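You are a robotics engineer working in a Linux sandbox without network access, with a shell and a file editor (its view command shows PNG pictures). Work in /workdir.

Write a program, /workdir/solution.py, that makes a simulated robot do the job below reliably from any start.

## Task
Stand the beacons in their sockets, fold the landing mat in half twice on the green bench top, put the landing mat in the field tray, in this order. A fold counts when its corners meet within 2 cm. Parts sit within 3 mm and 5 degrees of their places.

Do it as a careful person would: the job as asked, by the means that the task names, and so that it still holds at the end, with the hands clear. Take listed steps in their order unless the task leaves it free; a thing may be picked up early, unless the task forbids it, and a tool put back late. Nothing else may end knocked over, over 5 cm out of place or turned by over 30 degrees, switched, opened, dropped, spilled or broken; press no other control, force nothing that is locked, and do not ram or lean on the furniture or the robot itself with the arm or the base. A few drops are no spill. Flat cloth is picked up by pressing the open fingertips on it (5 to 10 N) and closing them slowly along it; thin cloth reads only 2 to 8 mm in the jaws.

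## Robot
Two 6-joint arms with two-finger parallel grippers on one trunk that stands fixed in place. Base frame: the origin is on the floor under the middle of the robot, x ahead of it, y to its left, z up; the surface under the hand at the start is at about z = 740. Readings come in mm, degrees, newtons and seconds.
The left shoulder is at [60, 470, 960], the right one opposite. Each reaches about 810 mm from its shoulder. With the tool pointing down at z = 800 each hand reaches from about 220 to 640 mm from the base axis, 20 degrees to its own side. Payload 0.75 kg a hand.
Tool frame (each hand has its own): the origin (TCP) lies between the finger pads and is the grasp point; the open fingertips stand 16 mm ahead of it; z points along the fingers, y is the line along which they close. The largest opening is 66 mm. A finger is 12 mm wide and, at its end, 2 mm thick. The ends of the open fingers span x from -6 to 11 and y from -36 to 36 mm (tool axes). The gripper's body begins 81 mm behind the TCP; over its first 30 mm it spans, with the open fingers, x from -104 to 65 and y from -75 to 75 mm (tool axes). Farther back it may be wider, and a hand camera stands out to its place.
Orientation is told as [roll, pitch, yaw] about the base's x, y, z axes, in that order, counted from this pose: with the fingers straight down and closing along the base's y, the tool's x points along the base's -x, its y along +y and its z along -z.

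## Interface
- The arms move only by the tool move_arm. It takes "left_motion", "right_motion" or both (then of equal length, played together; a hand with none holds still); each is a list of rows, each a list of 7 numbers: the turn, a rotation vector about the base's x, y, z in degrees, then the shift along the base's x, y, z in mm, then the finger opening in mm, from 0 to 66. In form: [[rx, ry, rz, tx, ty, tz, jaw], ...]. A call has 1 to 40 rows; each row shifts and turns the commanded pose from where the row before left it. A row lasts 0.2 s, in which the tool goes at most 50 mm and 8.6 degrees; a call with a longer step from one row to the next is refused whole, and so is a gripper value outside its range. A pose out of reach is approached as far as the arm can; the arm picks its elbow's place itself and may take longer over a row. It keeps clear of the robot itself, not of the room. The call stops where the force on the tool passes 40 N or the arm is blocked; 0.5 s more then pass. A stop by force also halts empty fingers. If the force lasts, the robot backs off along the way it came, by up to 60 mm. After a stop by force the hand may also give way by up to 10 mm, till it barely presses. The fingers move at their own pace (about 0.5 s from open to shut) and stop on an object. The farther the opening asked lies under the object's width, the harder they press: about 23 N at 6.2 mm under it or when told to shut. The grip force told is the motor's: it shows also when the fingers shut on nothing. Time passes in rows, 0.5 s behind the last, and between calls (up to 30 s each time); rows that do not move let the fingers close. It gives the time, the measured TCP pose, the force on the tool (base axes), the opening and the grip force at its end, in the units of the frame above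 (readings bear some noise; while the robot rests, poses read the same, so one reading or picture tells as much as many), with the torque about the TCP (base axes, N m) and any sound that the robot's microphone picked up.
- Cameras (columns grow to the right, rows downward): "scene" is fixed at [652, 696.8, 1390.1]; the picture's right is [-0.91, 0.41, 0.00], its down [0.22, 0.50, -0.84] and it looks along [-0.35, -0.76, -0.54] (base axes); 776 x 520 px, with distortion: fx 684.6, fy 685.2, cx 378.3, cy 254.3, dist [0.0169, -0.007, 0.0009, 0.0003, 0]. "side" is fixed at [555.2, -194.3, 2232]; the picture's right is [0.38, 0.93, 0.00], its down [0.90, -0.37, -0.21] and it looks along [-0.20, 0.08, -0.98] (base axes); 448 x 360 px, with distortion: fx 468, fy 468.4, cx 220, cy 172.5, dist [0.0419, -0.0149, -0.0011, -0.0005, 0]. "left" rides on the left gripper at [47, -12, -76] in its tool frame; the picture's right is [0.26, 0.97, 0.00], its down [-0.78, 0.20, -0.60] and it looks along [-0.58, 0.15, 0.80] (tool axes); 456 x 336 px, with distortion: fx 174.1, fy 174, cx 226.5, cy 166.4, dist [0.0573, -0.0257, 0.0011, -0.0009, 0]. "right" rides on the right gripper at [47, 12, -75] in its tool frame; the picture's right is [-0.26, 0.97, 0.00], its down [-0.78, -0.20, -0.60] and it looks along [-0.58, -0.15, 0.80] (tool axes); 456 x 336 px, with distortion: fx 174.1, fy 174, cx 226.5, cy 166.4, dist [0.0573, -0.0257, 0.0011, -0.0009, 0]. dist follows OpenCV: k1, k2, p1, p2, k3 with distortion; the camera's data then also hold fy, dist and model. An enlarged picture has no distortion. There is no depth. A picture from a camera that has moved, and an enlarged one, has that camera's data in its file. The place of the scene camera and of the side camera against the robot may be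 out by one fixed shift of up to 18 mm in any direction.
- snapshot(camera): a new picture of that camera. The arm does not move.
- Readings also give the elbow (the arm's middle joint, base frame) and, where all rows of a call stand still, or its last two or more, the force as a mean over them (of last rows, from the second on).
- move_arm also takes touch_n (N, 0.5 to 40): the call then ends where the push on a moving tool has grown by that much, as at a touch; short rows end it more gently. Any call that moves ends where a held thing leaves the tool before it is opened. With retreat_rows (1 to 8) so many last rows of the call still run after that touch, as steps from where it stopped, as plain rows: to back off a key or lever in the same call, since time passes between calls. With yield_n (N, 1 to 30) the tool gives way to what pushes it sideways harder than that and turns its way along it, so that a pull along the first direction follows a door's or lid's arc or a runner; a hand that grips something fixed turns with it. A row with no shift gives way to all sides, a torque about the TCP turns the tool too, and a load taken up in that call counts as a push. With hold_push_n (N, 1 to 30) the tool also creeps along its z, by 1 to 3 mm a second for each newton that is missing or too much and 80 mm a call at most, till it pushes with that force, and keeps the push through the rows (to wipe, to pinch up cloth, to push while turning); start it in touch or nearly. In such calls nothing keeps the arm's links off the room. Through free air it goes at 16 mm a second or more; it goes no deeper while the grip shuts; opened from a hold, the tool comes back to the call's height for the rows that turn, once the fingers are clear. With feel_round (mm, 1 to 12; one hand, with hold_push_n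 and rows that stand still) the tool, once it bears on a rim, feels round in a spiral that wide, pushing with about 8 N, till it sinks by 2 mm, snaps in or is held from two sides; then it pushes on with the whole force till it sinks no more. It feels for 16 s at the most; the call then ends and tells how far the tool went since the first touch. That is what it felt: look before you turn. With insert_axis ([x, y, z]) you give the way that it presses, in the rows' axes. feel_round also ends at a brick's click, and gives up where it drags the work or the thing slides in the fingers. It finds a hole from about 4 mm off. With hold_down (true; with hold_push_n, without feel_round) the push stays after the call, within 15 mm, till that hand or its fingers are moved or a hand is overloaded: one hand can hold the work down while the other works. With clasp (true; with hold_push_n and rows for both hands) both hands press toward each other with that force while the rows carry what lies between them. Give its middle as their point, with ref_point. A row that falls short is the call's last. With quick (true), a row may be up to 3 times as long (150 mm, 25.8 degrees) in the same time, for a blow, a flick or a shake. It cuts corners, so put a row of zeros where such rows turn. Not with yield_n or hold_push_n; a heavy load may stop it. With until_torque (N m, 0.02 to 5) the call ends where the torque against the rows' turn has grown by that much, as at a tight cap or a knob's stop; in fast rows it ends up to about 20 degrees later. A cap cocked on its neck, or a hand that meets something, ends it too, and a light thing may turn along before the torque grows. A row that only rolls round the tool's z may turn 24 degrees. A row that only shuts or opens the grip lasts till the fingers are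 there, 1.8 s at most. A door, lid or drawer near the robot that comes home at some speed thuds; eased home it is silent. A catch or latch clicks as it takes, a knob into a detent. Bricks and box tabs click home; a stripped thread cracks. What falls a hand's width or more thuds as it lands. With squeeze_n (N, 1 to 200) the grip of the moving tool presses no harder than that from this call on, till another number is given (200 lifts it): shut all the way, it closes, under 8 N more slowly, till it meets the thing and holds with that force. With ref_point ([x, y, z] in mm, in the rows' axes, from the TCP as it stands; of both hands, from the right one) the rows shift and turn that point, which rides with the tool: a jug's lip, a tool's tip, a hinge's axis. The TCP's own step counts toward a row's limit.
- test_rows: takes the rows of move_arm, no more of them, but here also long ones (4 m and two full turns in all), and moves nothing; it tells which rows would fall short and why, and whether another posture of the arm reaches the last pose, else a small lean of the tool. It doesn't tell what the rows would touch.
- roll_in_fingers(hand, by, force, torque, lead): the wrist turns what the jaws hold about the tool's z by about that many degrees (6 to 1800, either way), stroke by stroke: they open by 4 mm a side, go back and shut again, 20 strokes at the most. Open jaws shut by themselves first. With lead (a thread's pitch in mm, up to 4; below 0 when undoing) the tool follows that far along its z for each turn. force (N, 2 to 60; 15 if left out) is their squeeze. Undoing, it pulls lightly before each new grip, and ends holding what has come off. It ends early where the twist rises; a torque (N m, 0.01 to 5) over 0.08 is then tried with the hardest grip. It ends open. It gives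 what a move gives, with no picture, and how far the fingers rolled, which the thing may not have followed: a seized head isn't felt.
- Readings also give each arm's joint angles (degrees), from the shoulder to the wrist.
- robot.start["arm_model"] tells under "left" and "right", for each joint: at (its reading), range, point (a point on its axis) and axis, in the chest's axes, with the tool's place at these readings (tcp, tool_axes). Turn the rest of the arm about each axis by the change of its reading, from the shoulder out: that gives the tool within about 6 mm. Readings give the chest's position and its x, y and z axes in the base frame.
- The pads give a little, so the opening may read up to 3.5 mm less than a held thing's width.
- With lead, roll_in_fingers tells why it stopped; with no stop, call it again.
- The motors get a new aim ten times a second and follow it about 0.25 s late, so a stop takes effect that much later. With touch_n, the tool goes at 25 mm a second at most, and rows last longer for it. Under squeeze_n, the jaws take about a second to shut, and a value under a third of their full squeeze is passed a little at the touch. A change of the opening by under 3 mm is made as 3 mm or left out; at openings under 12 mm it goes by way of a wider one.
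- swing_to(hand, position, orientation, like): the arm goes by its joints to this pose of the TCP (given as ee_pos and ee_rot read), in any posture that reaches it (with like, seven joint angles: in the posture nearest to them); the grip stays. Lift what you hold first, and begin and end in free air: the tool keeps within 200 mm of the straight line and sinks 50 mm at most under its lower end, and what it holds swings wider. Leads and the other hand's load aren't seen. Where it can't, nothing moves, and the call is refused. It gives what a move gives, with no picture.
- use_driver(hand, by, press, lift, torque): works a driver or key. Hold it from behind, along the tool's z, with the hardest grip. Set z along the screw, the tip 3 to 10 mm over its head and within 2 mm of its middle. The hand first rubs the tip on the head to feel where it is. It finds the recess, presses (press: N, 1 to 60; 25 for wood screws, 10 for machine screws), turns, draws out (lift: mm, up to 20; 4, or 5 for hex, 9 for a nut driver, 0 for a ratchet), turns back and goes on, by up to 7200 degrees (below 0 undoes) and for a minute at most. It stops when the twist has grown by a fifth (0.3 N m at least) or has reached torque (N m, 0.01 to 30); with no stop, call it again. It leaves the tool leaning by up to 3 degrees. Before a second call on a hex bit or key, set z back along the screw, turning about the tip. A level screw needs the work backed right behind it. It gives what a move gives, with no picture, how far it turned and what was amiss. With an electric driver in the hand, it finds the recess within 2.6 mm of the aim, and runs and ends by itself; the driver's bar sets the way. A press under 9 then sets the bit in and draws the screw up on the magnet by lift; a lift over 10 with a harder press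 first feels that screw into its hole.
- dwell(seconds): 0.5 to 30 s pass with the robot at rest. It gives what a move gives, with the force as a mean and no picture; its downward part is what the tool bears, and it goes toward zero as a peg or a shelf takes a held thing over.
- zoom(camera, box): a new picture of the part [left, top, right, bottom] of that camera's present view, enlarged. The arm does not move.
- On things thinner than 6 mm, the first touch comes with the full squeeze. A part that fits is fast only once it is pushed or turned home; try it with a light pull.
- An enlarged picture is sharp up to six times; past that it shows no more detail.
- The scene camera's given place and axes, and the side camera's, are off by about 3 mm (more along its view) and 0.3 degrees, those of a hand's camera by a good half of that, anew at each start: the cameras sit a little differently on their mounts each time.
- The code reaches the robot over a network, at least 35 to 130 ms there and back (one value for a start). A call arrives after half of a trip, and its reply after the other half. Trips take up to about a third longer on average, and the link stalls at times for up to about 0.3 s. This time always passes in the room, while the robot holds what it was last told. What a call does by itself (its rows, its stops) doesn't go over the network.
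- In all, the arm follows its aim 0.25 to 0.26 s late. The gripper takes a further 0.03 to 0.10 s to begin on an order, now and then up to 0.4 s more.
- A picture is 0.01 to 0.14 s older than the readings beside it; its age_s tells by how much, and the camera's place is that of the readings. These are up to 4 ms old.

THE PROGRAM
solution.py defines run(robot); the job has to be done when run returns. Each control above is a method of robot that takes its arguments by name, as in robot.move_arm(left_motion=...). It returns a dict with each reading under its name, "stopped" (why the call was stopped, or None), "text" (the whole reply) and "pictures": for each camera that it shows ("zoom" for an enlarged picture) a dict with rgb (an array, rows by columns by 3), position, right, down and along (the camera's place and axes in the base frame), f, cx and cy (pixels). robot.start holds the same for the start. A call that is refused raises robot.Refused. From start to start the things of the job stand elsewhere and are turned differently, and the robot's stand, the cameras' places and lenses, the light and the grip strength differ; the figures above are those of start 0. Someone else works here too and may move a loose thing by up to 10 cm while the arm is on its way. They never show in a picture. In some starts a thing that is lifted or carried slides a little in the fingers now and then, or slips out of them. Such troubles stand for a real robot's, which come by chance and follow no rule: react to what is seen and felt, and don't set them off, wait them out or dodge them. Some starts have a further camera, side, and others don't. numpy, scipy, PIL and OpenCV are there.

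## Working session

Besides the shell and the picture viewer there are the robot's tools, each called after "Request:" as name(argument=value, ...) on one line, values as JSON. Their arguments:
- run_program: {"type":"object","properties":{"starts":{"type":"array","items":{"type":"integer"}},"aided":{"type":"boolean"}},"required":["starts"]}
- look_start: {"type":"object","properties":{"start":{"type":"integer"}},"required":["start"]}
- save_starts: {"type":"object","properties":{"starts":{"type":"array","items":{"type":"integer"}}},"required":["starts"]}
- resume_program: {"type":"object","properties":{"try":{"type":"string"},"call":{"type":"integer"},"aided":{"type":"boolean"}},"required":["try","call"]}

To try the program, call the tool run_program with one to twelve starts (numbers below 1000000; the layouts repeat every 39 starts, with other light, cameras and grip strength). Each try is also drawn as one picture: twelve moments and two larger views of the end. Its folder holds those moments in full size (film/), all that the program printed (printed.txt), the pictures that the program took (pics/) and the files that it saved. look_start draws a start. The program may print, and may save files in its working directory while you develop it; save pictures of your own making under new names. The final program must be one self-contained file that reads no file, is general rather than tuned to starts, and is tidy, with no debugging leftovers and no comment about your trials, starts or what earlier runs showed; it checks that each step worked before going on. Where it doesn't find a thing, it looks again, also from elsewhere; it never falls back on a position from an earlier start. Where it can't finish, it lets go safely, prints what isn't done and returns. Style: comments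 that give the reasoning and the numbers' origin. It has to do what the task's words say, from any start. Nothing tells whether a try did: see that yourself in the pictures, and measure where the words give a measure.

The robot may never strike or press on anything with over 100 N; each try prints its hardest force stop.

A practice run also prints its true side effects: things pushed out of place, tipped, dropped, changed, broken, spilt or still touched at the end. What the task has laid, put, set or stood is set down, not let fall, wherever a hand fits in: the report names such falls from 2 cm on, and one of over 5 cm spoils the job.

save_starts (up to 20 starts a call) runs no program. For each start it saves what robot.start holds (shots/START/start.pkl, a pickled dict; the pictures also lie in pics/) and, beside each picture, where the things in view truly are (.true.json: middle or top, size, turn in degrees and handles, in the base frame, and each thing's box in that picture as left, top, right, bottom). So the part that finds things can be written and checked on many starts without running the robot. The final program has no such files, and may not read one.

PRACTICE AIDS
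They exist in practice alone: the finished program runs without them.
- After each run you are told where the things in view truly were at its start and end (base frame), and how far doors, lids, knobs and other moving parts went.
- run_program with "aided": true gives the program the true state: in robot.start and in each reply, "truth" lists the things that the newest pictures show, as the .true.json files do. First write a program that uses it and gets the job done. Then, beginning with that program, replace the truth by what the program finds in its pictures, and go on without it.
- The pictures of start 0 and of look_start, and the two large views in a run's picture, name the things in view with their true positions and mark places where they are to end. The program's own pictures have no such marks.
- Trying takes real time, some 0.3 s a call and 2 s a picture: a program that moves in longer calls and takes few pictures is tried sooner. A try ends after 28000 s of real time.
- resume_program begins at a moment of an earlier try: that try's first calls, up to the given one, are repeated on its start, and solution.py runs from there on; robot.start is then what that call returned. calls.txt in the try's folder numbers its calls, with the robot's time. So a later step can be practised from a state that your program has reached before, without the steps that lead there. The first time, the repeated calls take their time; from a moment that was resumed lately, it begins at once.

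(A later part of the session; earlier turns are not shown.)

```bash
cd /workdir && cat src/10_geometry.py src/30_rig.py src/35_room.py src/50_pinch.py
```

```text
import copy
import itertools
import re
from functools import cached_property
from typing import NamedTuple

import cv2
import numpy as np
from scipy.spatial.transform import Rotation

# Lengths are in mm, angles in degrees, forces in N; places are in the base frame.
BENCH = 740.0            # height of the bench top, from the task
TIP = 16.0               # the fingertips stand this far ahead of the TCP
WIDE = 66.0              # largest opening
UPPER_ARM, FOREARM, WRIST = 305.8, 300.0, 199.7   # link lengths, from the arm model
SHOULDER = {"left": np.array([60.0, 470.0, 960.0]), "right": np.array([60.0, -470.0, 960.0])}
STAND_FRONT, STAND_TOP = 173.0, 846.0             # the robot's own stand, triangulated in pictures
FINGERS_DOWN = np.diag([-1.0, 1.0, -1.0])         # tool axes at roll = pitch = yaw = 0
UP = np.array([0.0, 0.0, 1.0])


class Pose(NamedTuple):
    """Place of a TCP and the tool's axes (as columns)."""
    p: np.ndarray
    R: np.ndarray

    def shifted(self, by):
        return Pose(self.p + by, self.R)


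def unit(v):
    v = np.asarray(v, float)
    return v / max(np.linalg.norm(v), 1e-9)


def norm(v):
    return np.linalg.norm(v, axis=-1)


def at_height(xy, z):
    return np.array([xy[0], xy[1], z], float)


def way(angle):
    """Level unit vector (x, y) of a heading."""
    return np.array([np.cos(np.radians(angle)), np.sin(np.radians(angle))])


def heading_of(v):
    return float(np.degrees(np.arctan2(v[1], v[0])))


def wrap(angle):
    return (angle + 180.0) % 360.0 - 180.0


def left_of(v):
    """The (x, y) vector or vectors turned a quarter turn to the left."""
    return np.stack([-v[..., 1], v[..., 0]], -1)


def turn(vector):
    return Rotation.from_rotvec(vector, degrees=True).as_matrix()


def turn_vector(R):
    return Rotation.from_matrix(R).as_rotvec(degrees=True)


def tool_axes(heading, lean=0.0):
    """Fingers down, the hand camera looking toward `heading`, the fingertips leaning that way by
    `lean`. The lean is about the closing line, so both fingertips stay at one height."""
    return Rotation.from_euler("yz", [-lean, heading], degrees=True).as_matrix() @ FINGERS_DOWN


def tips_at(point, R):
    """The pose that has the middle between the fingertips at `point`."""
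    return Pose(np.asarray(point, float) - TIP * R[:, 2], R)


def reach_to_spare(side, pose):
    """How much farther out the wrist could go. Joint 2 ends with the upper arm 9 degrees above
    level, which shortens the reach for wrists below that line."""
    d = pose.p - WRIST * pose.R[:, 2] - SHOULDER[side]
    out = np.hypot(d[0], d[1])
    if d[2] > out * np.tan(np.radians(9.0)):
        return UPPER_ARM + FOREARM - np.hypot(out, d[2])
    elbow = UPPER_ARM * way(9.0)
    if out < elbow[0]:
        return FOREARM
    return FOREARM - np.hypot(out - elbow[0], d[2] - elbow[1])


def reaching(side, point, R, sideways=False):
    """The pose with the fingertips at `point` and the axes R, tipped away from the shoulder (or
    only along y) by as little as brings it well within reach."""
    axis = at_height(-left_of(unit((point - SHOULDER[side])[:2] * [not sideways, 1])), 0)
    poses = [tips_at(point, turn(tilt * axis) @ R) for tilt in range(0, 57, 4)]
    return next((pose for pose in poses if reach_to_spare(side, pose) > 20), poses[-1])


# The hand's bulk as boxes in tool axes: finger rail, hand camera, the housing opposite it, wrist.
HAND_BOXES = np.array([[(-35, -76, -125), (30, 76, -81)], [(30, -32, -100), (66, 32, -60)],
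                       [(-104, -28, -150), (-35, 28, -81)], [(-40, -45, -230), (40, 45, -125)]], float)
HAND = np.array([corner for low, high in HAND_BOXES for corner in itertools.product(*zip(low, high))])


def stand_clearance(pose):
    corners = pose.p + HAND @ pose.R.T
    return np.maximum(corners[:, 0] - STAND_FRONT, corners[:, 2] - STAND_TOP).min()


def gap_between(a, b):
    """The gap between two hands, from a grid of points in each to the boxes of the other."""
    grid = np.array(list(itertools.product(np.linspace(0, 1, 6), repeat=3)))
    body = np.vstack([low + (high - low) * grid for low, high in HAND_BOXES])

    def one_way(a, b):
        points = ((a.p + body @ a.R.T - b.p) @ b.R)[:, None]
        return norm(points - np.clip(points, HAND_BOXES[:, 0], HAND_BOXES[:, 1])).min()
    return min(one_way(a, b), one_way(b, a))


def elbow_of(side, pose):
    """The elbow's place (elbow up) for a pose."""
    d = pose.p - WRIST * pose.R[:, 2] - SHOULDER[side]
    out, far = np.hypot(d[0], d[1]), min(norm(d), UPPER_ARM + FOREARM - 1)
    rise = np.arctan2(d[2], out) + np.arccos((UPPER_ARM**2 + far**2 - FOREARM**2) / (2 * UPPER_ARM * far))
    return SHOULDER[side] + UPPER_ARM * at_height(np.cos(rise) * d[:2] / out, np.sin(rise))


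def arm_balls(side, pose):
    """Balls (x, y, z, radius) that cover an arm, to tell what it hides from a camera."""
    wrist, elbow = pose.p - WRIST * pose.R[:, 2], elbow_of(side, pose)
    balls = [(*(a + (b - a) * t), 55.0)
             for a, b in ((SHOULDER[side] - 110 * UP, SHOULDER[side]), (SHOULDER[side], elbow), (elbow, wrist))
             for t in np.linspace(0, 1, 8)]
    hand = [(0, 0, -170, 55), (0, 0, -120, 55), (0, 50, -100, 50), (0, -50, -100, 50), (-75, 0, -120, 55),
            (45, 0, -85, 32), (0, 35, -50, 42), (0, -35, -50, 42), (0, 25, -5, 30), (0, -25, -5, 30)]
    return np.array(balls + [(*(pose.p + pose.R @ ball[:3]), ball[3]) for ball in hand])


def hidden(eye, points, balls):
    """Which points an eye cannot see for the balls or for the robot's stand."""
    d = points - eye
    far = norm(d)
    d = d / far[:, None]
    out = np.zeros(len(points), bool)
    for *middle, radius in balls:
        to = np.array(middle) - eye
        along = d @ to
        out |= (along > 0) & (along < far + radius) & (to @ to - along**2 < radius**2)
    if eye[2] > STAND_TOP:
        crossing = eye[0] + d[:, 0] * (STAND_TOP - eye[2]) / np.minimum(d[:, 2], -1e-6)
        out |= crossing < STAND_FRONT + 4
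    return out


# ---------------------------------------------------------------- the robot

SIDES = ("left", "right")
OUTWARD = {"left": 1, "right": -1}
LOST = "the held thing left the tool"      # two reasons for which the robot ends a call
SHORT = "out of reach"


class Trouble(Exception):
    """A step did not work; the text says which."""


class Rig:
    """The arms and cameras. Poses given to it and taken from it are true poses in the frame of
    the main fixed camera; it keeps, for each hand, how far the readings lie from those."""

    def __init__(self, robot):
        self.robot = robot
        self.readings = robot.start
        pictures = robot.start["pictures"]
        if "scene" not in pictures: pictures = {n: robot.snapshot(camera=n)["pictures"][n] for n in ("side", "scene")}  #DEV
        if "clock" not in robot.start: self.readings = robot.dwell(seconds=0.5)  #DEV
        self.fixed = {name: View(pictures[name]) for name in ("side", "scene") if name in pictures}
        self.fixed_fits = {}
        self.jaw = dict.fromkeys(SIDES, WIDE)
        self.error = {side: Pose(np.zeros(3), np.eye(3)) for side in SIDES}
        self.located = dict.fromkeys(SIDES, False)

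    def read_pose(self, side):
        R = Rotation.from_euler("xyz", self.readings[side + "_ee_rot"], degrees=True).as_matrix() @ FINGERS_DOWN
        return Pose(np.array(self.readings[side + "_ee_pos"], float), R)

    def pose(self, side):
        read, error = self.read_pose(side), self.error[side]
        return Pose(read.p + error.p, error.R @ read.R)

    def tips(self, side):
        pose = self.pose(side)
        return pose.p + TIP * pose.R[:, 2]

    def opening(self, side):
        return self.readings[side + "_opening"]

    def play(self, rows, **options):
        """One call of move_arm with rows of (turn, shift, jaw) for each hand; returns why it ended early."""
        motions = {side + "_motion": [[*map(float, w), *map(float, d), float(jaw)] for w, d, jaw in some]
                   for side, some in rows.items()}
        self.readings = self.robot.move_arm(**motions, **options)
        for side, some in rows.items():
            self.jaw[side] = some[-1][2]
        log_move(self, rows, options)  #DEV
        return self.readings["stopped"] or next((why for why in (LOST, SHORT) if why in self.readings["text"]), None)

    def follow(self, paths, step=40.0, jaws=None, again=0, **options):
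        """Move the hands together through lists of poses, `step` mm a row at the most. Rows are
        reckoned from the measured pose, so the joints' lag does not pile up. A pose out of reach
        ends the robot's call; the path then goes on with the next one. In free air the path may
        be taken up `again` after a stop: a stretched arm's force reading jumps now and then."""
        last = {side: self.pose(side) for side in paths}
        rows, leg_of_row = {side: [] for side in paths}, []
        jaws = {**self.jaw, **(jaws or {})}
        for number, goals in enumerate(zip(*paths.values())):
            legs = {side: (turn_vector(goal.R @ last[side].R.T), goal.p - last[side].p)
                    for side, goal in zip(paths, goals)}
            count = int(max(max(norm(w) / 8.0, norm(d) / step) for w, d in legs.values())) + 1
            for side, (w, d) in legs.items():
                rows[side] += [(w / count, d / count, jaws[side])] * count
            leg_of_row += [number] * count
            last = dict(zip(paths, goals))
        for first in range(0, len(leg_of_row), 40):
            why = self.play({side: some[first:first + 40] for side, some in rows.items()}, **options)
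            if why == SHORT or why and again:
                row = re.search(r"row (\d+)", self.readings["text"])
                leg = leg_of_row[min(first + (int(row.group(1)) if row else 40), len(leg_of_row)) - 1]
                rest = {side: path[leg + (why == SHORT):] for side, path in paths.items()}
                return self.follow(rest, step, jaws, again - (why != SHORT), **options)
            if why:
                return why
        return None

    def go(self, goals, **options):
        return self.follow({side: [goal] for side, goal in goals.items()}, **options)

    def settle(self, goals, within=1.5, degrees=0.5, tries=3):
        """Joint friction leaves the tool short of its aim; repeating the rest closes in on it."""
        for _ in range(tries):
            off = {side: goal for side, goal in goals.items()
                   if norm(goal.p - self.pose(side).p) > within
                   or norm(turn_vector(goal.R @ self.pose(side).R.T)) > degrees}
            if not off or self.go(off):
                break

    def set_jaws(self, jaws, **options):
        return self.play({side: [(np.zeros(3), np.zeros(3), jaw)] for side, jaw in jaws.items()}, **options)

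    def hold_still(self, sides, rows, **options):
        return self.play({side: [(np.zeros(3), np.zeros(3), self.jaw[side])] * rows for side in sides}, **options)

    def rise(self, sides, height, step=25.0):
        """Straight up until the fingertips are that high over the bench. After a press the command
        lies up to 30 mm under the tool, and a call ends when something comes off the fingers, so
        one move may not get there."""
        goals = {side: self.pose(side).shifted((BENCH + height - self.tips(side)[2]) * UP) for side in sides}
        for _ in range(4):
            low = {side: goal for side, goal in goals.items() if self.pose(side).p[2] < goal.p[2] - 3 - height / 8}
            if not low:
                break
            self.go(low, step=step)

    def lift(self, sides, by, step=25.0):
        self.rise(sides, min(self.tips(side)[2] for side in sides) - BENCH + by, step)

    def bend_elbow(self, side):
        """The arm is straight at an elbow angle of 11 degrees, and rows may then bend it the wrong
        way, into its stop. In free air a move by the joints brings it back."""
        if self.readings[side + "_joint angles"][3] < 14 and self.tips(side)[2] > BENCH + 70:
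            say('SWING', self.readings[side + "_joint angles"])  #DEV
            self.readings = self.robot.swing_to(hand=side, position=[340.0, 420.0 * OUTWARD[side], 1050.0],
                                                orientation=[0.0, 0.0, 0.0], like=[10, -15, 0, 105, 0, 90, 10])

    def park(self, sides=SIDES):
        """Straight up, then out beside the shoulders, where the arms hide nothing on the bench."""
        for _ in range(3):
            paths = {}
            for side in sides:
                self.bend_elbow(side)
                now, out = self.pose(side), np.sign(SHOULDER[side][1])
                goal = Pose(np.array([235.0, 625.0 * out, 1050.0]), tool_axes(0))
                if norm(goal.p - now.p) > 40:
                    up = now.shifted(UP * max(0.0, 900.0 - now.p[2]))
                    via = Pose(np.array([340.0, 420.0 * out, 1030.0]), goal.R) if now.p[1] * out < 420 else goal
                    paths[side] = [up, via, goal]
            if paths:
                self.follow(paths, step=48.0)

    def balls(self, sides=SIDES):
        return np.vstack([arm_balls(side, self.pose(side)) for side in sides])

    def fixed_view(self, name, around=None):
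        """A new picture from a fixed camera, enlarged on the points `around` if given."""
        if around is None:
            reply = self.robot.snapshot(camera=name)
            view = View(reply["pictures"][name], name)
        else:
            whole = self.fixed[name]
            uv = np.clip(whole.project(around), 0, whole.size)
            half = np.clip((np.ptp(uv, axis=0) / whole.size).max(), 1 / 6, 1) * whole.size / 2
            middle = np.clip((uv.min(0) + uv.max(0)) / 2, half, whole.size - half)
            reply = self.robot.zoom(camera=name, box=[int(x) for x in (*(middle - half), *(middle + half))])
            view = View(reply["pictures"]["zoom"], name)
        log_truth(reply)  #DEV
        if name in self.fixed_fits:
            fit = self.fixed_fits[name]
            view.correct(turn(fit.turn), fit.shift, view.eye)
        view.blind = arm_shadow(view, self.balls())
        return view

    def hand_view(self, side, marks=None, load=None):
        """A new picture from a hand's camera, and the fit that places it among the marks. A good
        fit renews the hand's error: readings are off by up to 6 degrees and, with the fixed
        camera's own shift, 20 mm; from pose to pose that changes by about 1.5 degrees and 4 mm."""
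        reply = self.robot.snapshot(camera=side)
        view = View(reply["pictures"][side], side)
        log_truth(reply)  #DEV
        read, error = self.read_pose(side), self.error[side]
        shadow = finger_shadow(view, read, self.opening(side))
        view.correct(error.R, error.p, read.p)
        view.blind = shadow | arm_shadow(view, self.balls([s for s in SIDES if s != side]))
        if marks is None:
            return view, None
        if load is not None:
            view.blind |= shadow_of(view, load)
        pivot, doubt = read.p + error.p, (1.5, 4.0) if self.located[side] else (4.0, 10.0)
        fit = locate(view, marks, pivot, doubt)
        if fit.met.sum() < 0.6 * fit.in_sight.sum():     # perhaps caught on the wrong edges
            others = [locate(view, marks, pivot, doubt, first=first) for first in doubt[0] * np.r_[np.eye(3), -np.eye(3)]]
            fit = max([fit] + others, key=lambda f: f.met.sum())
        good = fit.met.sum() >= max(20, 0.3 * fit.in_sight.sum())
        if good:
            view.correct(turn(fit.turn), fit.shift, pivot)
            self.error[side] = Pose(error.p + fit.shift, turn(fit.turn) @ error.R)
            self.located[side] = True
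        log_fit(self, side + ('' if good else '_BAD'), view, marks, fit)  #DEV
        return view, fit if good else None


# ---------------------------------------------------------------- what lies where

def box(low, high, z=BENCH):
    return np.array([(x, y, z) for x in (low[0], high[0]) for y in (low[1], high[1])], float)


class Room:
    """What the cameras last showed of the bench, the tray, the beacons and the mat."""

    def __init__(self, rig):
        self.rig = rig
        self.main = next(iter(rig.fixed))
        self.bench = self.cloth = np.zeros((0, 7))
        self.tray, self.beacons = None, []

    @property
    def marks(self):
        return np.vstack([self.bench, self.cloth] + ([self.tray.marks()] if self.tray else []))

    def forget_mat(self):
        """Once the mat has been touched, its old edges would mislead the hands' cameras."""
        self.cloth = self.cloth[:0]

    def survey(self):
        rig = self.rig
        rig.park()
        whole = rig.fixed_view(self.main)
        self.bench = bench_marks(whole)
        self.cloth = edge_marks(whole, ORANGE, 9.0)
        for name in rig.fixed:
            if name != self.main:
                other = rig.fixed_view(name)
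                rig.fixed_fits[name] = locate(other, self.marks, other.eye, (0.5, 15.0), (20, 12, 8, 5, 4))
                other.correct(turn(rig.fixed_fits[name].turn), rig.fixed_fits[name].shift, other.eye)  #DEV
                log_fit(rig, name, other, self.marks, rig.fixed_fits[name])  #DEV

    def views_of(self, low, high, marks):
        """Pictures of a part of the bench, one after another for as long as more are asked for:
        from the fixed cameras, then from the right hand held high over it."""
        for name in self.rig.fixed:
            yield self.rig.fixed_view(name, box(low, high))
        for y in (-480.0, -250.0):
            self.rig.go({"right": Pose(np.array([340.0, y, 1040.0]), tool_axes(0, -15))}, step=48.0)
            yield self.rig.hand_view("right", marks)[0]

    def look_at_tray(self):
        low, high = (150, -800), (600, -150)
        for view in self.views_of(low, high, np.vstack([self.bench, self.cloth])):
            tray = find_tray(view, low, high)
            if tray and view.name in self.rig.fixed:
                view = self.rig.fixed_view(view.name, box(tray.middle - 200, tray.middle + 160))
            tray = tray and fit_tray(view, tray)
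            if tray:
                self.tray = tray
                say('tray', view.name, rnd(tray.origin, 1), rnd(heading_of(tray.ahead), 1))  #DEV
                return
        raise Trouble("the field tray was not found")

    def look_at_beacons(self):
        self.beacons = []
        for view in self.views_of((170, -800), (800, 100), self.marks):
            for foot in find_domes(view):
                if all(norm(foot - other) > 30 for other in self.beacons):
                    fitted = fit_dome(view, foot + 4 * UP * self.tray.covers(foot), 0.5)
                    self.beacons.append(foot if fitted is None else fitted)
            if len(self.beacons) >= 3:
                break
        say('beacons', rnd(self.beacons))  #DEV

    def free_spot(self, near):
        """The place on bare bench, 55 mm from everything, that is nearest to `near`."""
        low, high = near - 200, near + 200
        plan = Plan([self.rig.fixed_view(name, box(low, high)) for name in self.rig.fixed], low, high)
        spots = np.argwhere(morph(plan.masks[GREEN] | ~plan.known, cv2.MORPH_ERODE, 55))[:, ::-1] + plan.low
        spots = spots[(spots[:, 0] > 280) & ~self.tray.covers(spots, 55)]
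        return at_height(spots[norm(spots - near).argmin()] if len(spots) else near, BENCH)

    def look_at_mat(self, low=(150, -250), high=(800, 600)):
        views = [self.rig.fixed_view(name, box(low, high)) for name in self.rig.fixed]
        self.cloth = edge_marks(views[0], ORANGE, 9.0)
        mat = Mat(Plan(views, low, high))
        if mat.outline is not None: save_plan('mat', mat.plan, [mat.outline], [c.tip for c in mat.corners()]); say('mat', rnd([c.tip for c in mat.corners()]), 'area %.2f' % (mat.area / MAT**2), mat.whole)  #DEV
        return mat


# ---------------------------------------------------------------- taking hold of cloth

PINCH_JAWS = 46.0      # narrower pinches only push the cloth together; wider ones crease more of it
OUTSIDE = 4.0          # the outer finger stands on the bench, this far off the edge
INSET = 13.0           # from a corner along its edge: the whole 12 mm finger stays on the cloth
CLOTH = 0.3            # held cloth reads 0.6 mm or more, empty jaws read 0
PUSH = 8.0             # the task's 5 to 10 N
LIGHT = 3.0            # enough for a thick crease, which stands up by itself
INNER_BEARS = 0.17     # N m: the push on a fingertip 23 mm off the middle gives 0.2 and more


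class Hold(NamedTuple):
    """A pinch across an edge of the cloth, `inset` from a corner's tip (0: no corner is near).
    The hand looks along the edge, and comes down with its outer finger lower by `tilt`."""
    tip: np.ndarray
    along: np.ndarray
    inward: np.ndarray
    inset: float = INSET
    lean: float = 0.0
    jaws: float = PINCH_JAWS
    tilt: float = 3.5
    floor: float = BENCH
    on_edge: bool = True
    outside: float = OUTSIDE

    @property
    def edge(self):
        return self.tip + self.inset * self.along

    @property
    def bite(self):
        """The length of cloth that the pinch takes up."""
        return self.jaws - self.outside

    @property
    def axis(self):
        """Turning about this lowers the inner finger."""
        return at_height(left_of(self.inward), 0)

    def pose(self, height=0.0, more_tilt=0.0):
        middle = self.edge + self.on_edge * (self.jaws / 2 - self.outside) * self.inward
        R = turn(-(self.tilt + more_tilt) * self.axis) @ tool_axes(heading_of(self.along), self.lean)
        behind = 0.01 * max(self.lean, 0) * max(height - 12, 0)      # a leaning hand's camera looks far ahead
        return tips_at(at_height(middle - behind * self.along, self.floor + height), R)

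    def closing_rows(self):
        """Cloth that is pushed together faster than it can buckle only packs up flat, so the first
        28 mm go slowly. They go without a pause, in which the robot would take the cloth as held,
        and then as lost when it buckles away from a finger."""
        jaws = np.r_[self.jaws - np.arange(3.5, 28, 3.5), np.linspace(self.jaws - 28, 0, 5), 0, 0]
        return [(np.zeros(3), np.zeros(3), jaw) for jaw in jaws]

    def within_reach(self, side):
        """The same pinch with the least lean that lets the arm get there."""
        return min((self._replace(lean=lean) for lean in range(-40, 46, 5)),
                   key=lambda hold: abs(hold.lean) + 20 * max(0, 18 - reach_to_spare(side, hold.pose())))


def corner_near(view, guess, outward, radius):
    """The point of the mat's outline near `guess` that lies farthest `outward`; None if the
    picture doesn't show one with bench round it."""
    plan = Plan([view], guess - 150, guess + 150)
    outline = Mat(plan).outline
    if outline is None or not (norm(outline - guess) < radius).any():
        return None
    near = outline[norm(outline - guess) < radius]
    tip = near[(near @ outward).argmax()].astype(float)
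    save_plan('corner', plan, [outline], [guess, tip]); say('  corner d%d' % DEV['n'], rnd(tip), 'was', rnd(guess))  #DEV
    seen = plan.at(morph(plan.known, cv2.MORPH_ERODE, 3), [tip])[0] > 0.5
    return tip if seen and norm(tip - guess) < radius - 3 else None


def edge_near(view, hold):
    """The hold, shifted so that its outer finger just misses the outermost layer."""
    plan = Plan([view], hold.edge - 110, hold.edge + 110)
    outline = Mat(plan).outline
    if outline is None or not hold.on_edge:
        return hold
    save_plan('edge', plan, [outline], [hold.edge])  #DEV
    across, along = (outline - hold.edge) @ hold.inward, (outline - hold.edge) @ hold.along
    near = (np.abs(along) < 9) & (np.abs(across) < 25) & (plan.at(morph(plan.known, cv2.MORPH_ERODE, 3), outline) > 0.5)
    if near.sum() < 8:
        return hold
    say('  edge d%d off %.1f' % (DEV['n'], np.percentile(across[near], 20)))  #DEV
    return hold._replace(tip=hold.tip + np.percentile(across[near], 20) * hold.inward)


class Pincher:
    """Pinches edges of the mat with one hand or with both at once."""

    def __init__(self, rig, room):
        self.rig, self.room = rig, room

    def pinch(self, holds, level=True):
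        rig = self.rig
        holds = self.come_down(holds)
        self.level(holds) if level else self.press(holds, LIGHT)
        if DEV.get('down'): brief(rig, 'DOWN', list(holds)[0])  #DEV
        self.close(holds, PUSH if level else LIGHT)
        if DEV.get('down'): brief(rig, 'SHUT %.1f' % rig.opening(list(holds)[0]), list(holds)[0])  #DEV
        self.room.forget_mat()
        return holds

    def close(self, holds, push):
        rig = self.rig
        why = rig.play({side: hold.closing_rows() for side, hold in holds.items()}, hold_push_n=push, insert_axis=DOWN)
        if why and max(map(rig.opening, holds)) > 10:      # a call that ends early also drops the push
            say('  CLOSE again')  #DEV
            rig.play({side: [(np.zeros(3), -push * UP, 0.0)] for side in holds})      # the arm gives 1 mm a newton

    def take(self, holds, level=True):
        """Pinch and ease off the bench. Returns the holds, with the insets as they came out."""
        rig, taken = self.rig, {}
        for attempt in range(3):
            wanted = self.pinch({side: hold for side, hold in holds.items() if side not in taken}, level or attempt > 0)
            insets = {side: (rig.tips(side)[:2] - hold.tip) @ hold.along for side, hold in wanted.items()}
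            weak = [side for side in wanted if rig.readings[side + "_finger_force"] < 12]
            if weak:      # the gripper stopped at the first touch
                rig.play({side: [(np.zeros(3), np.zeros(3), jaw) for jaw in (3.5, 0.0)] for side in weak})
            rig.rise(wanted, 20, 12.0)
            say('PINCH', [(s, rig.opening(s), rig.readings[s + '_finger_force'], rnd(insets[s]), rnd(rig.tips(s))) for s in wanted])  #DEV
            taken.update({side: hold._replace(inset=insets[side]) for side, hold in wanted.items()
                          if rig.opening(side) > CLOTH})
            if len(taken) == len(holds):
                return taken
            holds = {**holds, **wanted}
        raise Trouble("the mat could not be pinched")

    def come_down(self, holds):
        """Close in on the edges by the hands' own pictures. The hands only sink and untilt, since
        the joints' friction shifts a hand whenever it reverses."""
        rig, room = self.rig, self.room
        rig.rise(holds, 70)
        rig.go({side: hold.pose(80, 2) for side, hold in holds.items()}, step=48.0,
               jaws={side: hold.jaws for side, hold in holds.items()}, squeeze_n=20)
        for side, hold in holds.items():
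            view = rig.hand_view(side, room.marks)[0]
            tip = corner_near(view, hold.tip, -np.sign(hold.inset) * hold.along - hold.inward, 60) if hold.inset else None
            holds[side] = edge_near(view, hold) if tip is None else hold._replace(tip=tip)
        rig.go({side: hold.pose(45, 2) for side, hold in holds.items()})
        holds = {side: edge_near(rig.hand_view(side, room.marks)[0], hold) for side, hold in holds.items()}
        for height, tilt in ((28, 1.5), (20, 1.0), (15, 0.5), (12, 0.0)):
            rig.go({side: hold.pose(height, tilt) for side, hold in holds.items()})
        if any(norm(rig.pose(side).p - hold.pose(12).p) > 25 for side, hold in holds.items()):
            raise Trouble("a hand did not get to the mat")
        return holds

    def press(self, sides, push=PUSH):
        """The soft arm needs some 25 mm of creep to cross the gap and build up the push."""
        rig = self.rig
        for _ in range(3):
            if not rig.hold_still(sides, 13, hold_push_n=push, hold_down=True, insert_axis=DOWN):
                break

    def level(self, holds):
        """A pinch needs both fingertips down, which takes the closing line level within a degree;
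        the readings don't tell it that well. So each hand lands on its outer finger and rolls
        until the torque shows that the inner one bears."""
        rig = self.rig
        self.press(holds)
        rolls, rolled = dict.fromkeys(holds, 0.7), dict.fromkeys(holds, 0)
        for _ in range(18):
            rig.play({side: [(rolls[side] * hold.axis, np.zeros(3), hold.jaws)] + [(np.zeros(3), np.zeros(3), hold.jaws)] * 2
                      for side, hold in holds.items()}, hold_push_n=PUSH, hold_down=True, insert_axis=DOWN)
            for side, hold in holds.items():
                bears = np.array(rig.readings[side + "_torque"]) @ hold.axis < -INNER_BEARS
                DEV.setdefault('T' + side, []).append((rnd(np.degrees(np.arcsin(rig.pose(side).R[:, 2] @ at_height(hold.inward, 0))), 1), rnd(100 * np.array(rig.readings[side + "_torque"]) @ hold.axis)))  #DEV
                if rolls[side] < 0:
                    rolls[side] = 0.7
                elif rolls[side] and bears:      # at the very first step it may have borne all along
                    rolls[side] = 0.0 if rolled[side] else -3.5
                rolled[side] += 1
            if not any(rolls.values()):
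                break
        for side in holds:      # the touch also tells the hand's true height
            say('  LEVEL', side, 'z', rnd(rig.tips(side)[2] - BENCH, 1), 'off', rnd((rig.tips(side)[:2] - holds[side].edge) @ holds[side].inward - holds[side].on_edge * (holds[side].jaws / 2 - holds[side].outside), 1), DEV.pop('T' + side))  #DEV
            rig.error[side] = rig.error[side].shifted((holds[side].floor - rig.tips(side)[2]) * UP)
```

```bash
cd /workdir && cat src/05_dev.py src/25_mat.py src/40_beacons.py
```

```text
import pickle, os, time, re
DEV = dict(calls=0, n=0, truth=None, quiet=False)
def rnd(v, k=0):
    import numpy as np
    v = np.round(np.asarray(v, float), k)
    return (v.astype(int) if k == 0 else v).tolist()
def say(*a):
    with open('log.txt', 'a') as f: print(*a, file=f)
def log_move(rig, rows, options):
    r = rig.readings; out = []
    for h in rows:
        P = rig.pose(h); e = Rotation.from_matrix(P.R @ FINGERS_DOWN).as_euler('xyz', degrees=True)
        out.append(('%s %s %s F%s o%.1f g%.0f' % (h[0], rnd(P.p, 1), rnd(e, 1), rnd(r[h + '_force']), r[h + '_opening'], r[h + '_finger_force'])).replace(', ', ','))
    DEV['calls'] += 1
    n = len(next(iter(rows.values())))
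    if r['clock'] - DEV.get('clock', 0) < 0.2 * n + 0.3 or 'short' in r['text'] or 'left the' in r['text']: say('  TEXT', n, 'rows:', ' / '.join(l for l in r['text'].splitlines() if not re.match(r'(left_|right_|chest|clock)', l))[:400])
    DEV['clock'] = r['clock']
    say(' %d t=%.0f' % (DEV['calls'], r['clock']), ' | '.join(out), ' '.join(k for k in options if k != 'insert_axis'), (r['stopped'] or '')[:110], r.get('sound') or '')
def log_truth(reply):
    DEV['calls'] += 1
    t = reply.get('truth')
    if t:
        t = t['things'] if isinstance(t, dict) else t
        DEV['truth'] = t
        for m in t:
            if m['name'] == 'landing mat' and m['own_corners'] != DEV.get('mat'):
                DEV['mat'] = m['own_corners']; say('  TRUE mat', rnd(m['own_corners']), 'top', m['top_z'], 'open', m['lies_open'])
def log_fit(rig, side, view, marks, fit):
    say(('  fit d%d %s %s %s sd%s %d/%d' % (DEV['n'] + 1, side, rnd(fit.turn, 1), rnd(fit.shift), rnd(fit.spread[:3], 1) + rnd(fit.spread[3:]), fit.met.sum(), fit.in_sight.sum())).replace(', ', ','))
    im = view.rgb.copy(); uv = marks_in_picture(view, marks)[1]
    for (u, v), ok in zip(uv[fit.in_sight], fit.met[fit.in_sight]): cv2.circle(im, (int(round(u)), int(round(v))), 1, (0, 0, 255) if ok else (255, 0, 255), -1)
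    save('fit_' + side, im)
def save(name, im):
    DEV['n'] += 1
    cv2.imwrite('d%03d_%s.png' % (DEV['n'], name), np.clip(im, 0, 255).astype(np.uint8)[..., ::-1])
def save_plan(name, plan, lines=(), dots=()):
    im = np.clip(plan.rgb, 0, 255).astype(np.uint8)
    for l in lines: cv2.polylines(im, [np.round(np.asarray(l) - plan.low).astype(np.int32)], False, (0, 255, 255), 1)
    for d in dots: cv2.circle(im, tuple(int(x) for x in np.round(np.asarray(d)[:2] - plan.low)), 3, (255, 0, 255), -1)
    save(name, im.transpose(1, 0, 2)[::-1, ::-1])
def log_dome(view, foot, uv, offset):
    if norm(foot - view.eye) > 400: return
    say('  dome d%d' % (DEV['n'] + 1), rnd(foot, 1), 'n', len(offset), 'rms %.2f' % np.sqrt(np.mean(offset**2)))
    if DEV['quiet']: return
    im = cv2.resize(view.rgb, None, fx=2, fy=2, interpolation=cv2.INTER_CUBIC)
    cv2.polylines(im, [np.round(silhouette(view, foot + BEACON) * 2 + 0.5).astype(np.int32)], True, (0, 255, 255), 1)
    for u, v in uv: cv2.circle(im, (int(round(2 * u + .5)), int(round(2 * v + .5))), 1, (0, 0, 255), -1)
    save('dome', im)
def own():
    """True corners in the program's frame."""
    t = np.array(DEV['mat'], float); (y0, d0), (y1, d1) = DEV['frame']
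    t[:, :2] += d0 + np.outer((t[:, 1] - y0) / (y1 - y0), d1 - d0); t[:, 2] -= 740
    return t
def set_frame(room, mat):
    ty = min((-445, -495, -545), key=lambda y: abs(y - room.tray.origin[1])); c0 = np.array(DEV['mat'][0][:2])
    seen = min((c.tip for c in mat.corners()), key=lambda p: np.linalg.norm(p - c0)); d0 = room.tray.origin - [273, ty]
    DEV['frame'] = (ty, d0), (c0[1], (seen - c0 + d0) / 2 if np.linalg.norm(seen - c0 - d0) < 14 else d0); say('frame', rnd(d0), rnd(seen - c0))
def keep(tag, rig, views, **extra):
    DEV['k'] = DEV.get('k', 0) + 1
    d = dict(views=[{k: v for k, v in w.__dict__.items() if k not in ('smooth', 'masks', 'levels')} for w in views], own=own() if 'frame' in DEV and 'mat' in DEV else None,
             tips={s: rig.tips(s) for s in SIDES}, R={s: rig.pose(s).R for s in SIDES}, **extra)
    pickle.dump(d, open('k%02d_%s.pkl' % (DEV['k'], tag), 'wb'))
def spread(t): return max(np.linalg.norm(p - q) for p in t for q in t)
def opened(): return [m for m in DEV['truth'] if m['name'] == 'landing mat'][0]['lies_open']
def dev_state(rig, tag, low=None, high=None, hands=()):
    views = [rig.fixed_view(n, box(low, high)) for n in rig.fixed] if low is not None else []
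    views += [rig.hand_view(s)[0] for s in hands]
    if not views: views = [rig.fixed_view(next(iter(rig.fixed)))]
    keep(tag, rig, views); t = own()
    say(tag, rnd(t), 'tips', rnd([rig.tips(s) - [0, 0, 740] for s in SIDES]), 'far %d' % norm(t[2] - t[3]), 'open', opened())
def report(tag):
    t = own(); say(tag, rnd(t - [*t[:, :2].mean(0), 0]), 'at', rnd(t[:, :2].mean(0)), 'spread', rnd(spread(t)), 'flat', rnd(spread(t[:, :2])), 'open', opened())
LAY = {0: [235, 317], 1: [301, 219], 2: [263, 219], 3: [249, 216], 4: [242, 228], 5: [283, 242], 6: [208, 274], 7: [300, 297], 8: [257, 231], 9: [269, 239], 10: [345, 335], 11: [281, 293], 12: [201, 255], 13: [211, 231], 14: [307, 235], 15: [272, 247], 16: [251, 296], 17: [324, 262], 18: [315, 384], 19: [282, 221], 20: [311, 267], 21: [257, 369], 22: [222, 349], 23: [212, 223], 24: [341, 282], 25: [266, 253], 26: [334, 302], 27: [250, 227], 28: [202, 240], 29: [334, 375], 30: [252, 274], 31: [259, 214], 32: [218, 221], 33: [268, 329], 34: [344, 340], 35: [261, 271], 36: [222, 293], 37: [350, 337], 38: [238, 198]}
def which(robot):
    t = robot.start['truth']; t = t['things'] if isinstance(t, dict) else t
    c = np.array([m for m in t if m['name'] == 'landing mat'][0]['own_corners'])[0, :2]
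    return min(LAY, key=lambda k: norm(c - LAY[k]))
def brief(rig, tag, side):
    rig.hand_view(side); t = own(); say('  ' + tag, rnd(t - [*rig.tips(side)[:2], 0]), 'tips', rnd(rig.tips(side) - [0, 0, 740]), 'spread', rnd(spread(t)))
def film_pinch(rig, holds):
    rows = {s: h.closing_rows() for s, h in holds.items()}; views = [rig.hand_view('left')[0]]
    opts = dict(hold_push_n=PUSH, hold_down=True, insert_axis=DOWN)
    if DEV['first']:
        rig.play({'right': rows['right'], 'left': [(np.zeros(3), np.zeros(3), holds['left'].jaws)] * len(rows['right'])}, **opts)
        rows['right'] = [rows['right'][-1]] * len(rows['right']); views.append(rig.hand_view('left')[0])
    for a, b in ((0, 8), (8, 16), (16, 24), (24, 40)):
        if b == 40: del opts['hold_down']
        rig.play({s: r[a:b] for s, r in rows.items()}, **opts); views.append(rig.hand_view('left')[0])
    keep('PINCH', rig, views[-5:]); brief(rig, 'SHUT %.1f' % rig.opening('left'), 'left')


# ---------------------------------------------------------------- the mat in a plan

MAT = 360.0      # the mat's side and the width of its dark hem, measured in enlarged pictures
HEM = 8.0


class Corner(NamedTuple):
    """A corner of the mat's outline: its tip and the directions of its two edges. Seen from the
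    tip, `port` is the edge on the left."""
    tip: np.ndarray
    port: np.ndarray
    starboard: np.ndarray

    @property
    def inward(self):
        return unit(self.port + self.starboard)


class Mat:
    """The mat's outline in a plan: the largest orange patch with its print and its hem."""

    def __init__(self, plan):
        self.plan = plan
        self.outline = None
        count, labels, stats, _ = cv2.connectedComponentsWithStats(
            morph(morph(plan.masks[ORANGE], cv2.MORPH_OPEN, 1), cv2.MORPH_CLOSE, 12).astype(np.uint8))
        if count < 2 or stats[1:, cv2.CC_STAT_AREA].max() < 2000:
            return
        cloth = labels == 1 + stats[1:, cv2.CC_STAT_AREA].argmax()
        # At a square corner the hem reaches 1.4 times its width beyond the orange.
        hem = morph(cloth, cv2.MORPH_DILATE, int(1.5 * HEM) + 2) & ~plan.masks[GREEN] & ~plan.masks[AMBER] & plan.known
        rim = max(cv2.findContours(morph(cloth | hem, cv2.MORPH_OPEN, 1).astype(np.uint8), cv2.RETR_EXTERNAL,
                                   cv2.CHAIN_APPROX_NONE)[0], key=cv2.contourArea)
        if cv2.contourArea(rim, True) < 0:
            rim = rim[::-1]
        self.mask = cv2.fillPoly(np.zeros(cloth.shape, np.uint8), [rim], 1) > 0
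        self.outline = rim[:, 0] + plan.low     # counterclockwise
        self.area = float(self.mask.sum())
        self.middle = np.argwhere(self.mask).mean(0)[::-1] + plan.low
        self.whole = not (morph(self.mask, cv2.MORPH_DILATE, 4) & ~plan.known).any()

    def corners(self):
        """The four corners of the largest quadrilateral in the outline, counterclockwise."""
        hull = np.sort(cv2.convexHull(self.outline.astype(np.float32), returnPoints=False)[:, 0])
        points = self.outline[hull]
        best, picked = -1.0, None
        for i in range(len(points)):
            for j in range(i + 2, len(points)):
                height = (points - points[i]) @ left_of(points[j] - points[i])
                if np.ptp(height) > best:
                    best, picked = np.ptp(height), (i, j, height.argmin(), height.argmax())
        return [self.corner_at(hull[k]) for k in sorted(picked)]

    def corner_at(self, index):
        n = len(self.outline)
        tip = self.outline[index]
        edges = []
        for sense in (-1, 1):
            run = self.outline[(index + sense * np.arange(1, 70)) % n]
            run = run[(norm(run - tip) > 6) & (norm(run - tip) < 50)]
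            edges.append(unit(run.mean(0) - tip) if len(run) else unit(self.middle - tip))
        return Corner(tip.astype(float), *edges)


# ---------------------------------------------------------------- step 1: the beacons

BEACON_JAWS = 58.0     # 11 mm to spare each side, yet clear of a neighbour 70 mm away
SLIDE = 16.0           # a beacon that slides in the fingers catches again this much lower, by its round top
LOW_CARRY = TRAY_RIM + SLIDE + 3            # a carried foot clears the tray and the mat's ridge ...
HIGH_CARRY = BENCH + BEACON_HEIGHT + 22     # ... or also the standing beacons
RIGHTING_LEAN = -32.0  # a fallen beacon is taken at this lean and stands a quarter turn later: at
                       # both ends the hand's body clears the bench by 15 mm or more
DOWN = [0.0, 0.0, -1.0]


def distance_to_leg(point, a, b):
    share = np.clip((point - a) @ (b - a) / max((b - a) @ (b - a), 1e-9), 0, 1)
    return norm(point - a - share * (b - a))


def beside_stand(pose):
    """The robot keeps its gripper up to 50 mm above its stand, so a low hand has to pass beside it."""
    return stand_clearance(pose.shifted(-50 * UP))


class Beacons:
    """Takes the beacons to their sockets with the right hand, which alone reaches the tray."""

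    def __init__(self, rig, room):
        self.rig, self.room = rig, room
        self.grip = np.zeros(3)     # the held beacon's foot in tool axes
        self.lean = 0.0             # the hand's lean with that beacon upright
        self.width = 0.0            # the opening that goes with that grip
        self.unseen_slide = False
        self.others = []
        self.failed = []            # grasps (heading, lean) that the arm could not take up

    def free_sockets(self):
        return [socket for socket in self.room.tray.sockets
                if all(norm((foot - socket)[:2]) > 8 for foot in self.room.beacons)]

    def loose(self):
        return [foot for foot in self.room.beacons
                if all(norm((foot - socket)[:2]) > 8 for socket in self.room.tray.sockets)]

    def run(self):
        rig, room = self.rig, self.room
        for _ in range(14):
            room.look_at_tray()
            room.look_at_beacons()
            if not self.free_sockets():
                return
            if not self.loose():
                raise Trouble("a beacon was not found")
            try:
                fallen = self.take(min(self.loose(), key=lambda p: norm(p[:2] - room.tray.origin)))
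                if fallen:
                    self.pick_up(*fallen)
                elif abs(self.lean) > 20 or not self.seat():
                    self.set_aside()
            except Trouble as trouble:
                print("Trying again:", trouble)
                say("TROUBLE", trouble)  #DEV
            self.let_go()
            rig.park(["right"])
        raise Trouble("the beacons would not go into their sockets")

    def grasp_for(self, foot):
        """The most upright grasp within reach whose fingers keep clear of the other things."""
        def cost(heading, lean):
            pose = Pose(foot + GRIP_HEIGHT * UP, tool_axes(heading, lean))
            fingers = foot[:2] + np.outer([-42, -32, 32, 42], left_of(way(heading)))
            gap = min([norm(fingers - other[:2]).min() - BEACON_RADIUS for other in self.others] + [30.0])
            return (2 * abs(lean) + 0.1 * abs(heading) + 3 * (30 - gap) + 50 * self.room.tray.covers(fingers, 4).any()
                    + 50 * max(0, 20 - reach_to_spare("right", pose)) + 50 * max(0, 12 - beside_stand(pose))
                    + 60 * sum(abs(heading - h) < 25 and abs(lean - l) < 12 for h, l in self.failed))
        return min(itertools.product(range(-60, 91, 15), range(-30, 46, 5)), key=lambda c: cost(*c))

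    def take(self, foot):
        """Come down in stages and look at each: the beacon may be moved while the hand is on its
        way. If it turns out to have fallen over, tell how it lies instead of taking it."""
        rig, room = self.rig, self.room
        self.others = [other for other in room.beacons if other is not foot]
        heights, stage = (130.0, 50.0, 0.0), 0
        for _ in range(12):
            if stage == 0:
                heading, self.lean = self.grasp_for(foot)
                say('TAKE', rnd(foot), heading, self.lean)  #DEV
            goal = Pose(foot + (GRIP_HEIGHT + heights[stage]) * UP, tool_axes(heading, self.lean))
            if rig.go({"right": goal}, step=(48.0, 25.0, 12.0)[stage], jaws={"right": BEACON_JAWS}):
                raise Trouble("the hand met something on its way to a beacon")
            if stage:
                rig.settle({"right": goal}, within=(3.0, 2.0)[stage - 1], degrees=1.0, tries=2)
            view, _ = rig.hand_view("right", room.marks)
            fallen = stage == 0 and find_lying(view, foot, room.tray)
            if fallen:
                return fallen
            before = foot
            fits = (fit_dome(view, guess, 3.0) for guess in [before] + find_domes(view))
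            foot = next((fit for fit in fits if fit is not None and norm(fit - before) < 130
                         and all(norm(fit - other) > 25 for other in self.others)), None)
            if foot is None:
                raise Trouble("the beacon is no longer where it stood")
            off = rig.pose("right").R.T @ (foot + GRIP_HEIGHT * UP - rig.pose("right").p)
            if norm(foot - before) > (25, 10, 10)[stage]:
                rig.go({"right": rig.pose("right").shifted(max(heights[1] - heights[stage], 0) * UP)})
                stage = 0
            elif stage < 2:
                stage += 1
            elif (np.abs(off) < [3, 4, 3]).all():
                break
        else:
            self.failed.append((heading, self.lean))
            raise Trouble("the hand did not come to rest round the beacon")
        self.shut_on(foot)
        return None

    def shut_on(self, foot):
        self.rig.play({"right": [(np.zeros(3), np.zeros(3), jaw) for jaw in (48, 42, 37, 25)]})
        pose = self.rig.pose("right")
        self.grip, self.width, self.unseen_slide = pose.R.T @ (foot - pose.p), self.rig.opening("right"), False
        self.check_hold()

    def pick_up(self, point, axis):
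        """Stand a fallen beacon on the bench. If it lies awkwardly for that, only lay it down
        again where the next attempt will find it handy."""
        rig, room = self.rig, self.room
        spot = room.free_spot(room.tray.middle + [0, 200])
        off = wrap(heading_of(axis) - heading_of(point - SHOULDER["right"]))
        pose = Pose(point, tool_axes(heading_of(axis), RIGHTING_LEAN))
        handy = abs(off) < 115 and reach_to_spare("right", pose) > 15 and beside_stand(pose) > 10
        say('FALLEN', rnd(point), rnd(axis, 2), handy)  #DEV
        lean = RIGHTING_LEAN if handy else 0.0
        reverse = 180 * (not handy and abs(off) > 90)      # keeps the wrist off its end stop
        for height, step in ((70, 40.0), (35, 15.0), (3, 10.0)):
            goal = Pose(point + height * UP, reaching("right", point, tool_axes(heading_of(axis) + reverse, lean)).R)
            if rig.go({"right": goal}, step=step, jaws={"right": BEACON_JAWS - 6}):
                break
            if height == 70:    # it may have rolled on
                point, axis = find_lying(rig.hand_view("right", room.marks)[0], point, room.tray) or (point, axis)
            else:
                rig.settle({"right": goal}, within=3.0, degrees=2.0, tries=2)
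        self.shut_on(point - GRIP_HEIGHT * at_height(axis, 0))
        rig.lift(["right"], 85)
        self.check_hold()
        if handy:
            self.lean = 90 + RIGHTING_LEAN
            rig.go({"right": self.holding_at(at_height(spot, HIGH_CARRY))}, step=30.0)
            rig.go({"right": self.holding_at(spot + 14 * UP)}, step=12.0)
        else:
            R = tool_axes(heading_of(spot - SHOULDER["right"]) + 80 - reverse)
            rig.follow({"right": [Pose(at_height(spot, z), R) for z in (HIGH_CARRY + 25, BENCH + 34)]}, step=20.0)
        self.check_hold()
        self.press_down(14)

    def check_hold(self):
        """The opening is steady to 0.3 mm; it narrows by 2 mm when the beacon slides."""
        opening = self.rig.opening("right")
        if not -5 < opening - 2 * DOME_RADIUS < 2.5:      # wider, the tray's wall is caught too
            raise Trouble("the beacon is not in the fingers")
        if opening < self.width - 1.2:
            self.grip = self.grip + SLIDE * tool_axes(0, self.lean).T @ DOWN
            self.width, self.unseen_slide = opening, True
            say('  SLID', opening)  #DEV

    def held_foot(self):
        pose = self.rig.pose("right")
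        return pose.p + pose.R @ self.grip

    def holding_at(self, foot):
        """The pose that has the held beacon upright with its foot there."""
        R = tool_axes(heading_of(self.room.tray.ahead), self.lean)
        return Pose(foot - R @ self.grip, R)

    def carry(self, *places):
        """Lift and carry over the places, as low as what stands on the way allows."""
        stops = [self.held_foot()[:2]] + [place[:2] for place in places]
        crowded = any(distance_to_leg(other[:2], a, b) < 65 for other in self.others for a, b in zip(stops, stops[1:]))
        z = HIGH_CARRY if crowded else LOW_CARRY
        for _ in range(3):      # the soft joints lag behind a lift
            if self.held_foot()[2] < z - 6:
                self.rig.go({"right": self.rig.pose("right").shifted((z - self.held_foot()[2]) * UP)}, step=20.0)
        self.check_hold()
        self.rig.follow({"right": [self.holding_at(at_height(place, z)) for place in places]}, step=30.0)
        self.check_hold()

    def look_at_load(self):
        """Find the held beacon anew (it may slide in the fingers); also tell whether the sockets
        are where they were."""
        self.check_hold()
        marks = self.room.marks
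        view, fit = self.rig.hand_view("right", marks, self.held_foot() + BEACON)
        view.masks[AMBER] |= view.masks[YELLOW]      # the dome's rim mirrors the green bench
        fits = (fit_dome(view, self.held_foot() + off * UP, 3.0) for off in (0, -7, 7))
        foot = next((foot for foot in fits if foot is not None), None)
        if foot is not None:
            pose = self.rig.pose("right")
            self.grip, self.unseen_slide = pose.R.T @ (foot - pose.p), False
        say('  grip', rnd(self.grip, 1))  #DEV
        return fit is not None and fit.met[marks[:, 6] == YELLOW].sum() >= 15

    def seat(self):
        """Stand the held beacon in the farthest free socket; tells whether it went in."""
        rig, room = self.rig, self.room
        for _ in range(3):
            socket = self.free_sockets()[0]
            say('SEAT', rnd(socket, 1))  #DEV
            self.carry(socket[:2] + 75 * room.tray.ahead, socket)
            if self.look_at_load():
                break
            rig.park(["right"])
            room.look_at_tray()
            room.look_at_beacons()
        else:
            return False
        aim = socket[:2]
        for attempt in range(4):
            if self.unseen_slide or (attempt and self.grip[2] > GRIP_HEIGHT + 7):      # held by its top, it pivots
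                return False
            rig.settle({"right": self.holding_at(at_height(aim, TRAY_RIM + 18))}, within=3.0, degrees=1.0, tries=2)
            self.sink_to(aim)
            if self.held_foot()[2] > SOCKET_TOP - 2:      # on the rim
                self.look_at_load()
                aim = aim - 0.5 * np.clip((self.held_foot() - socket)[:2], -3, 3)
                say('  RIM', rnd(self.held_foot() - socket, 1))  #DEV
                if attempt < 2:
                    continue
                self.press_down(12, feel_round=3)
            for _ in range(2):
                if self.held_foot()[2] > TRAY_FLOOR + 2:
                    self.press_down(10)
            self.look_at_load()
            say('  SEATED?', rnd(self.held_foot() - socket, 1))  #DEV
            if self.held_foot()[2] < TRAY_FLOOR + 5:
                return True
        return False

    def sink_to(self, aim):
        """The bore leaves 1 mm all round, but whenever the wrist reverses, its friction tilts the
        hand by a degree, 4 mm at the foot. So the hand only ever sinks, and steers as it does."""
        free = None
        for height in (17, 12, 8, 5, 2.5, -4, -9):
            if height in (12, 5, 2.5):
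                self.look_at_load()
            foot = self.held_foot()
            drop = np.clip(foot[2] - SOCKET_TOP - height, 1.5, 12 if height > 0 else 6.5)
            sideways = np.clip(aim - foot[:2], -0.8 * drop, 0.8 * drop) * (height > -9)
            self.rig.play({"right": [(np.zeros(3), at_height(sideways, -drop), self.rig.jaw["right"])]})
            say('   foot', rnd(self.held_foot() - at_height(aim, SOCKET_TOP), 1))  #DEV
            force = self.rig.readings["right_force"][2]
            free = force if free is None else free
            if force > free + 14:      # more than the joints' friction: it bears on the ring
                break

    def press_down(self, rows, **options):
        self.rig.hold_still(["right"], rows, hold_push_n=7, insert_axis=DOWN, **options)

    def set_aside(self):
        """Stand the held beacon on the bench near the tray, to take it again with a fresh, upright grip."""
        spot = self.room.free_spot(self.room.tray.middle + [0, 200])
        self.carry(spot)
        self.rig.go({"right": self.holding_at(spot + 10 * UP)}, step=12.0)
        self.press_down(14)

    def let_go(self):
        rig = self.rig
        rig.play({"right": [(np.zeros(3), np.zeros(3), jaw) for jaw in (42, BEACON_JAWS)]})
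        rig.go({"right": rig.pose("right").shifted(80 * UP)}, step=25.0)
```

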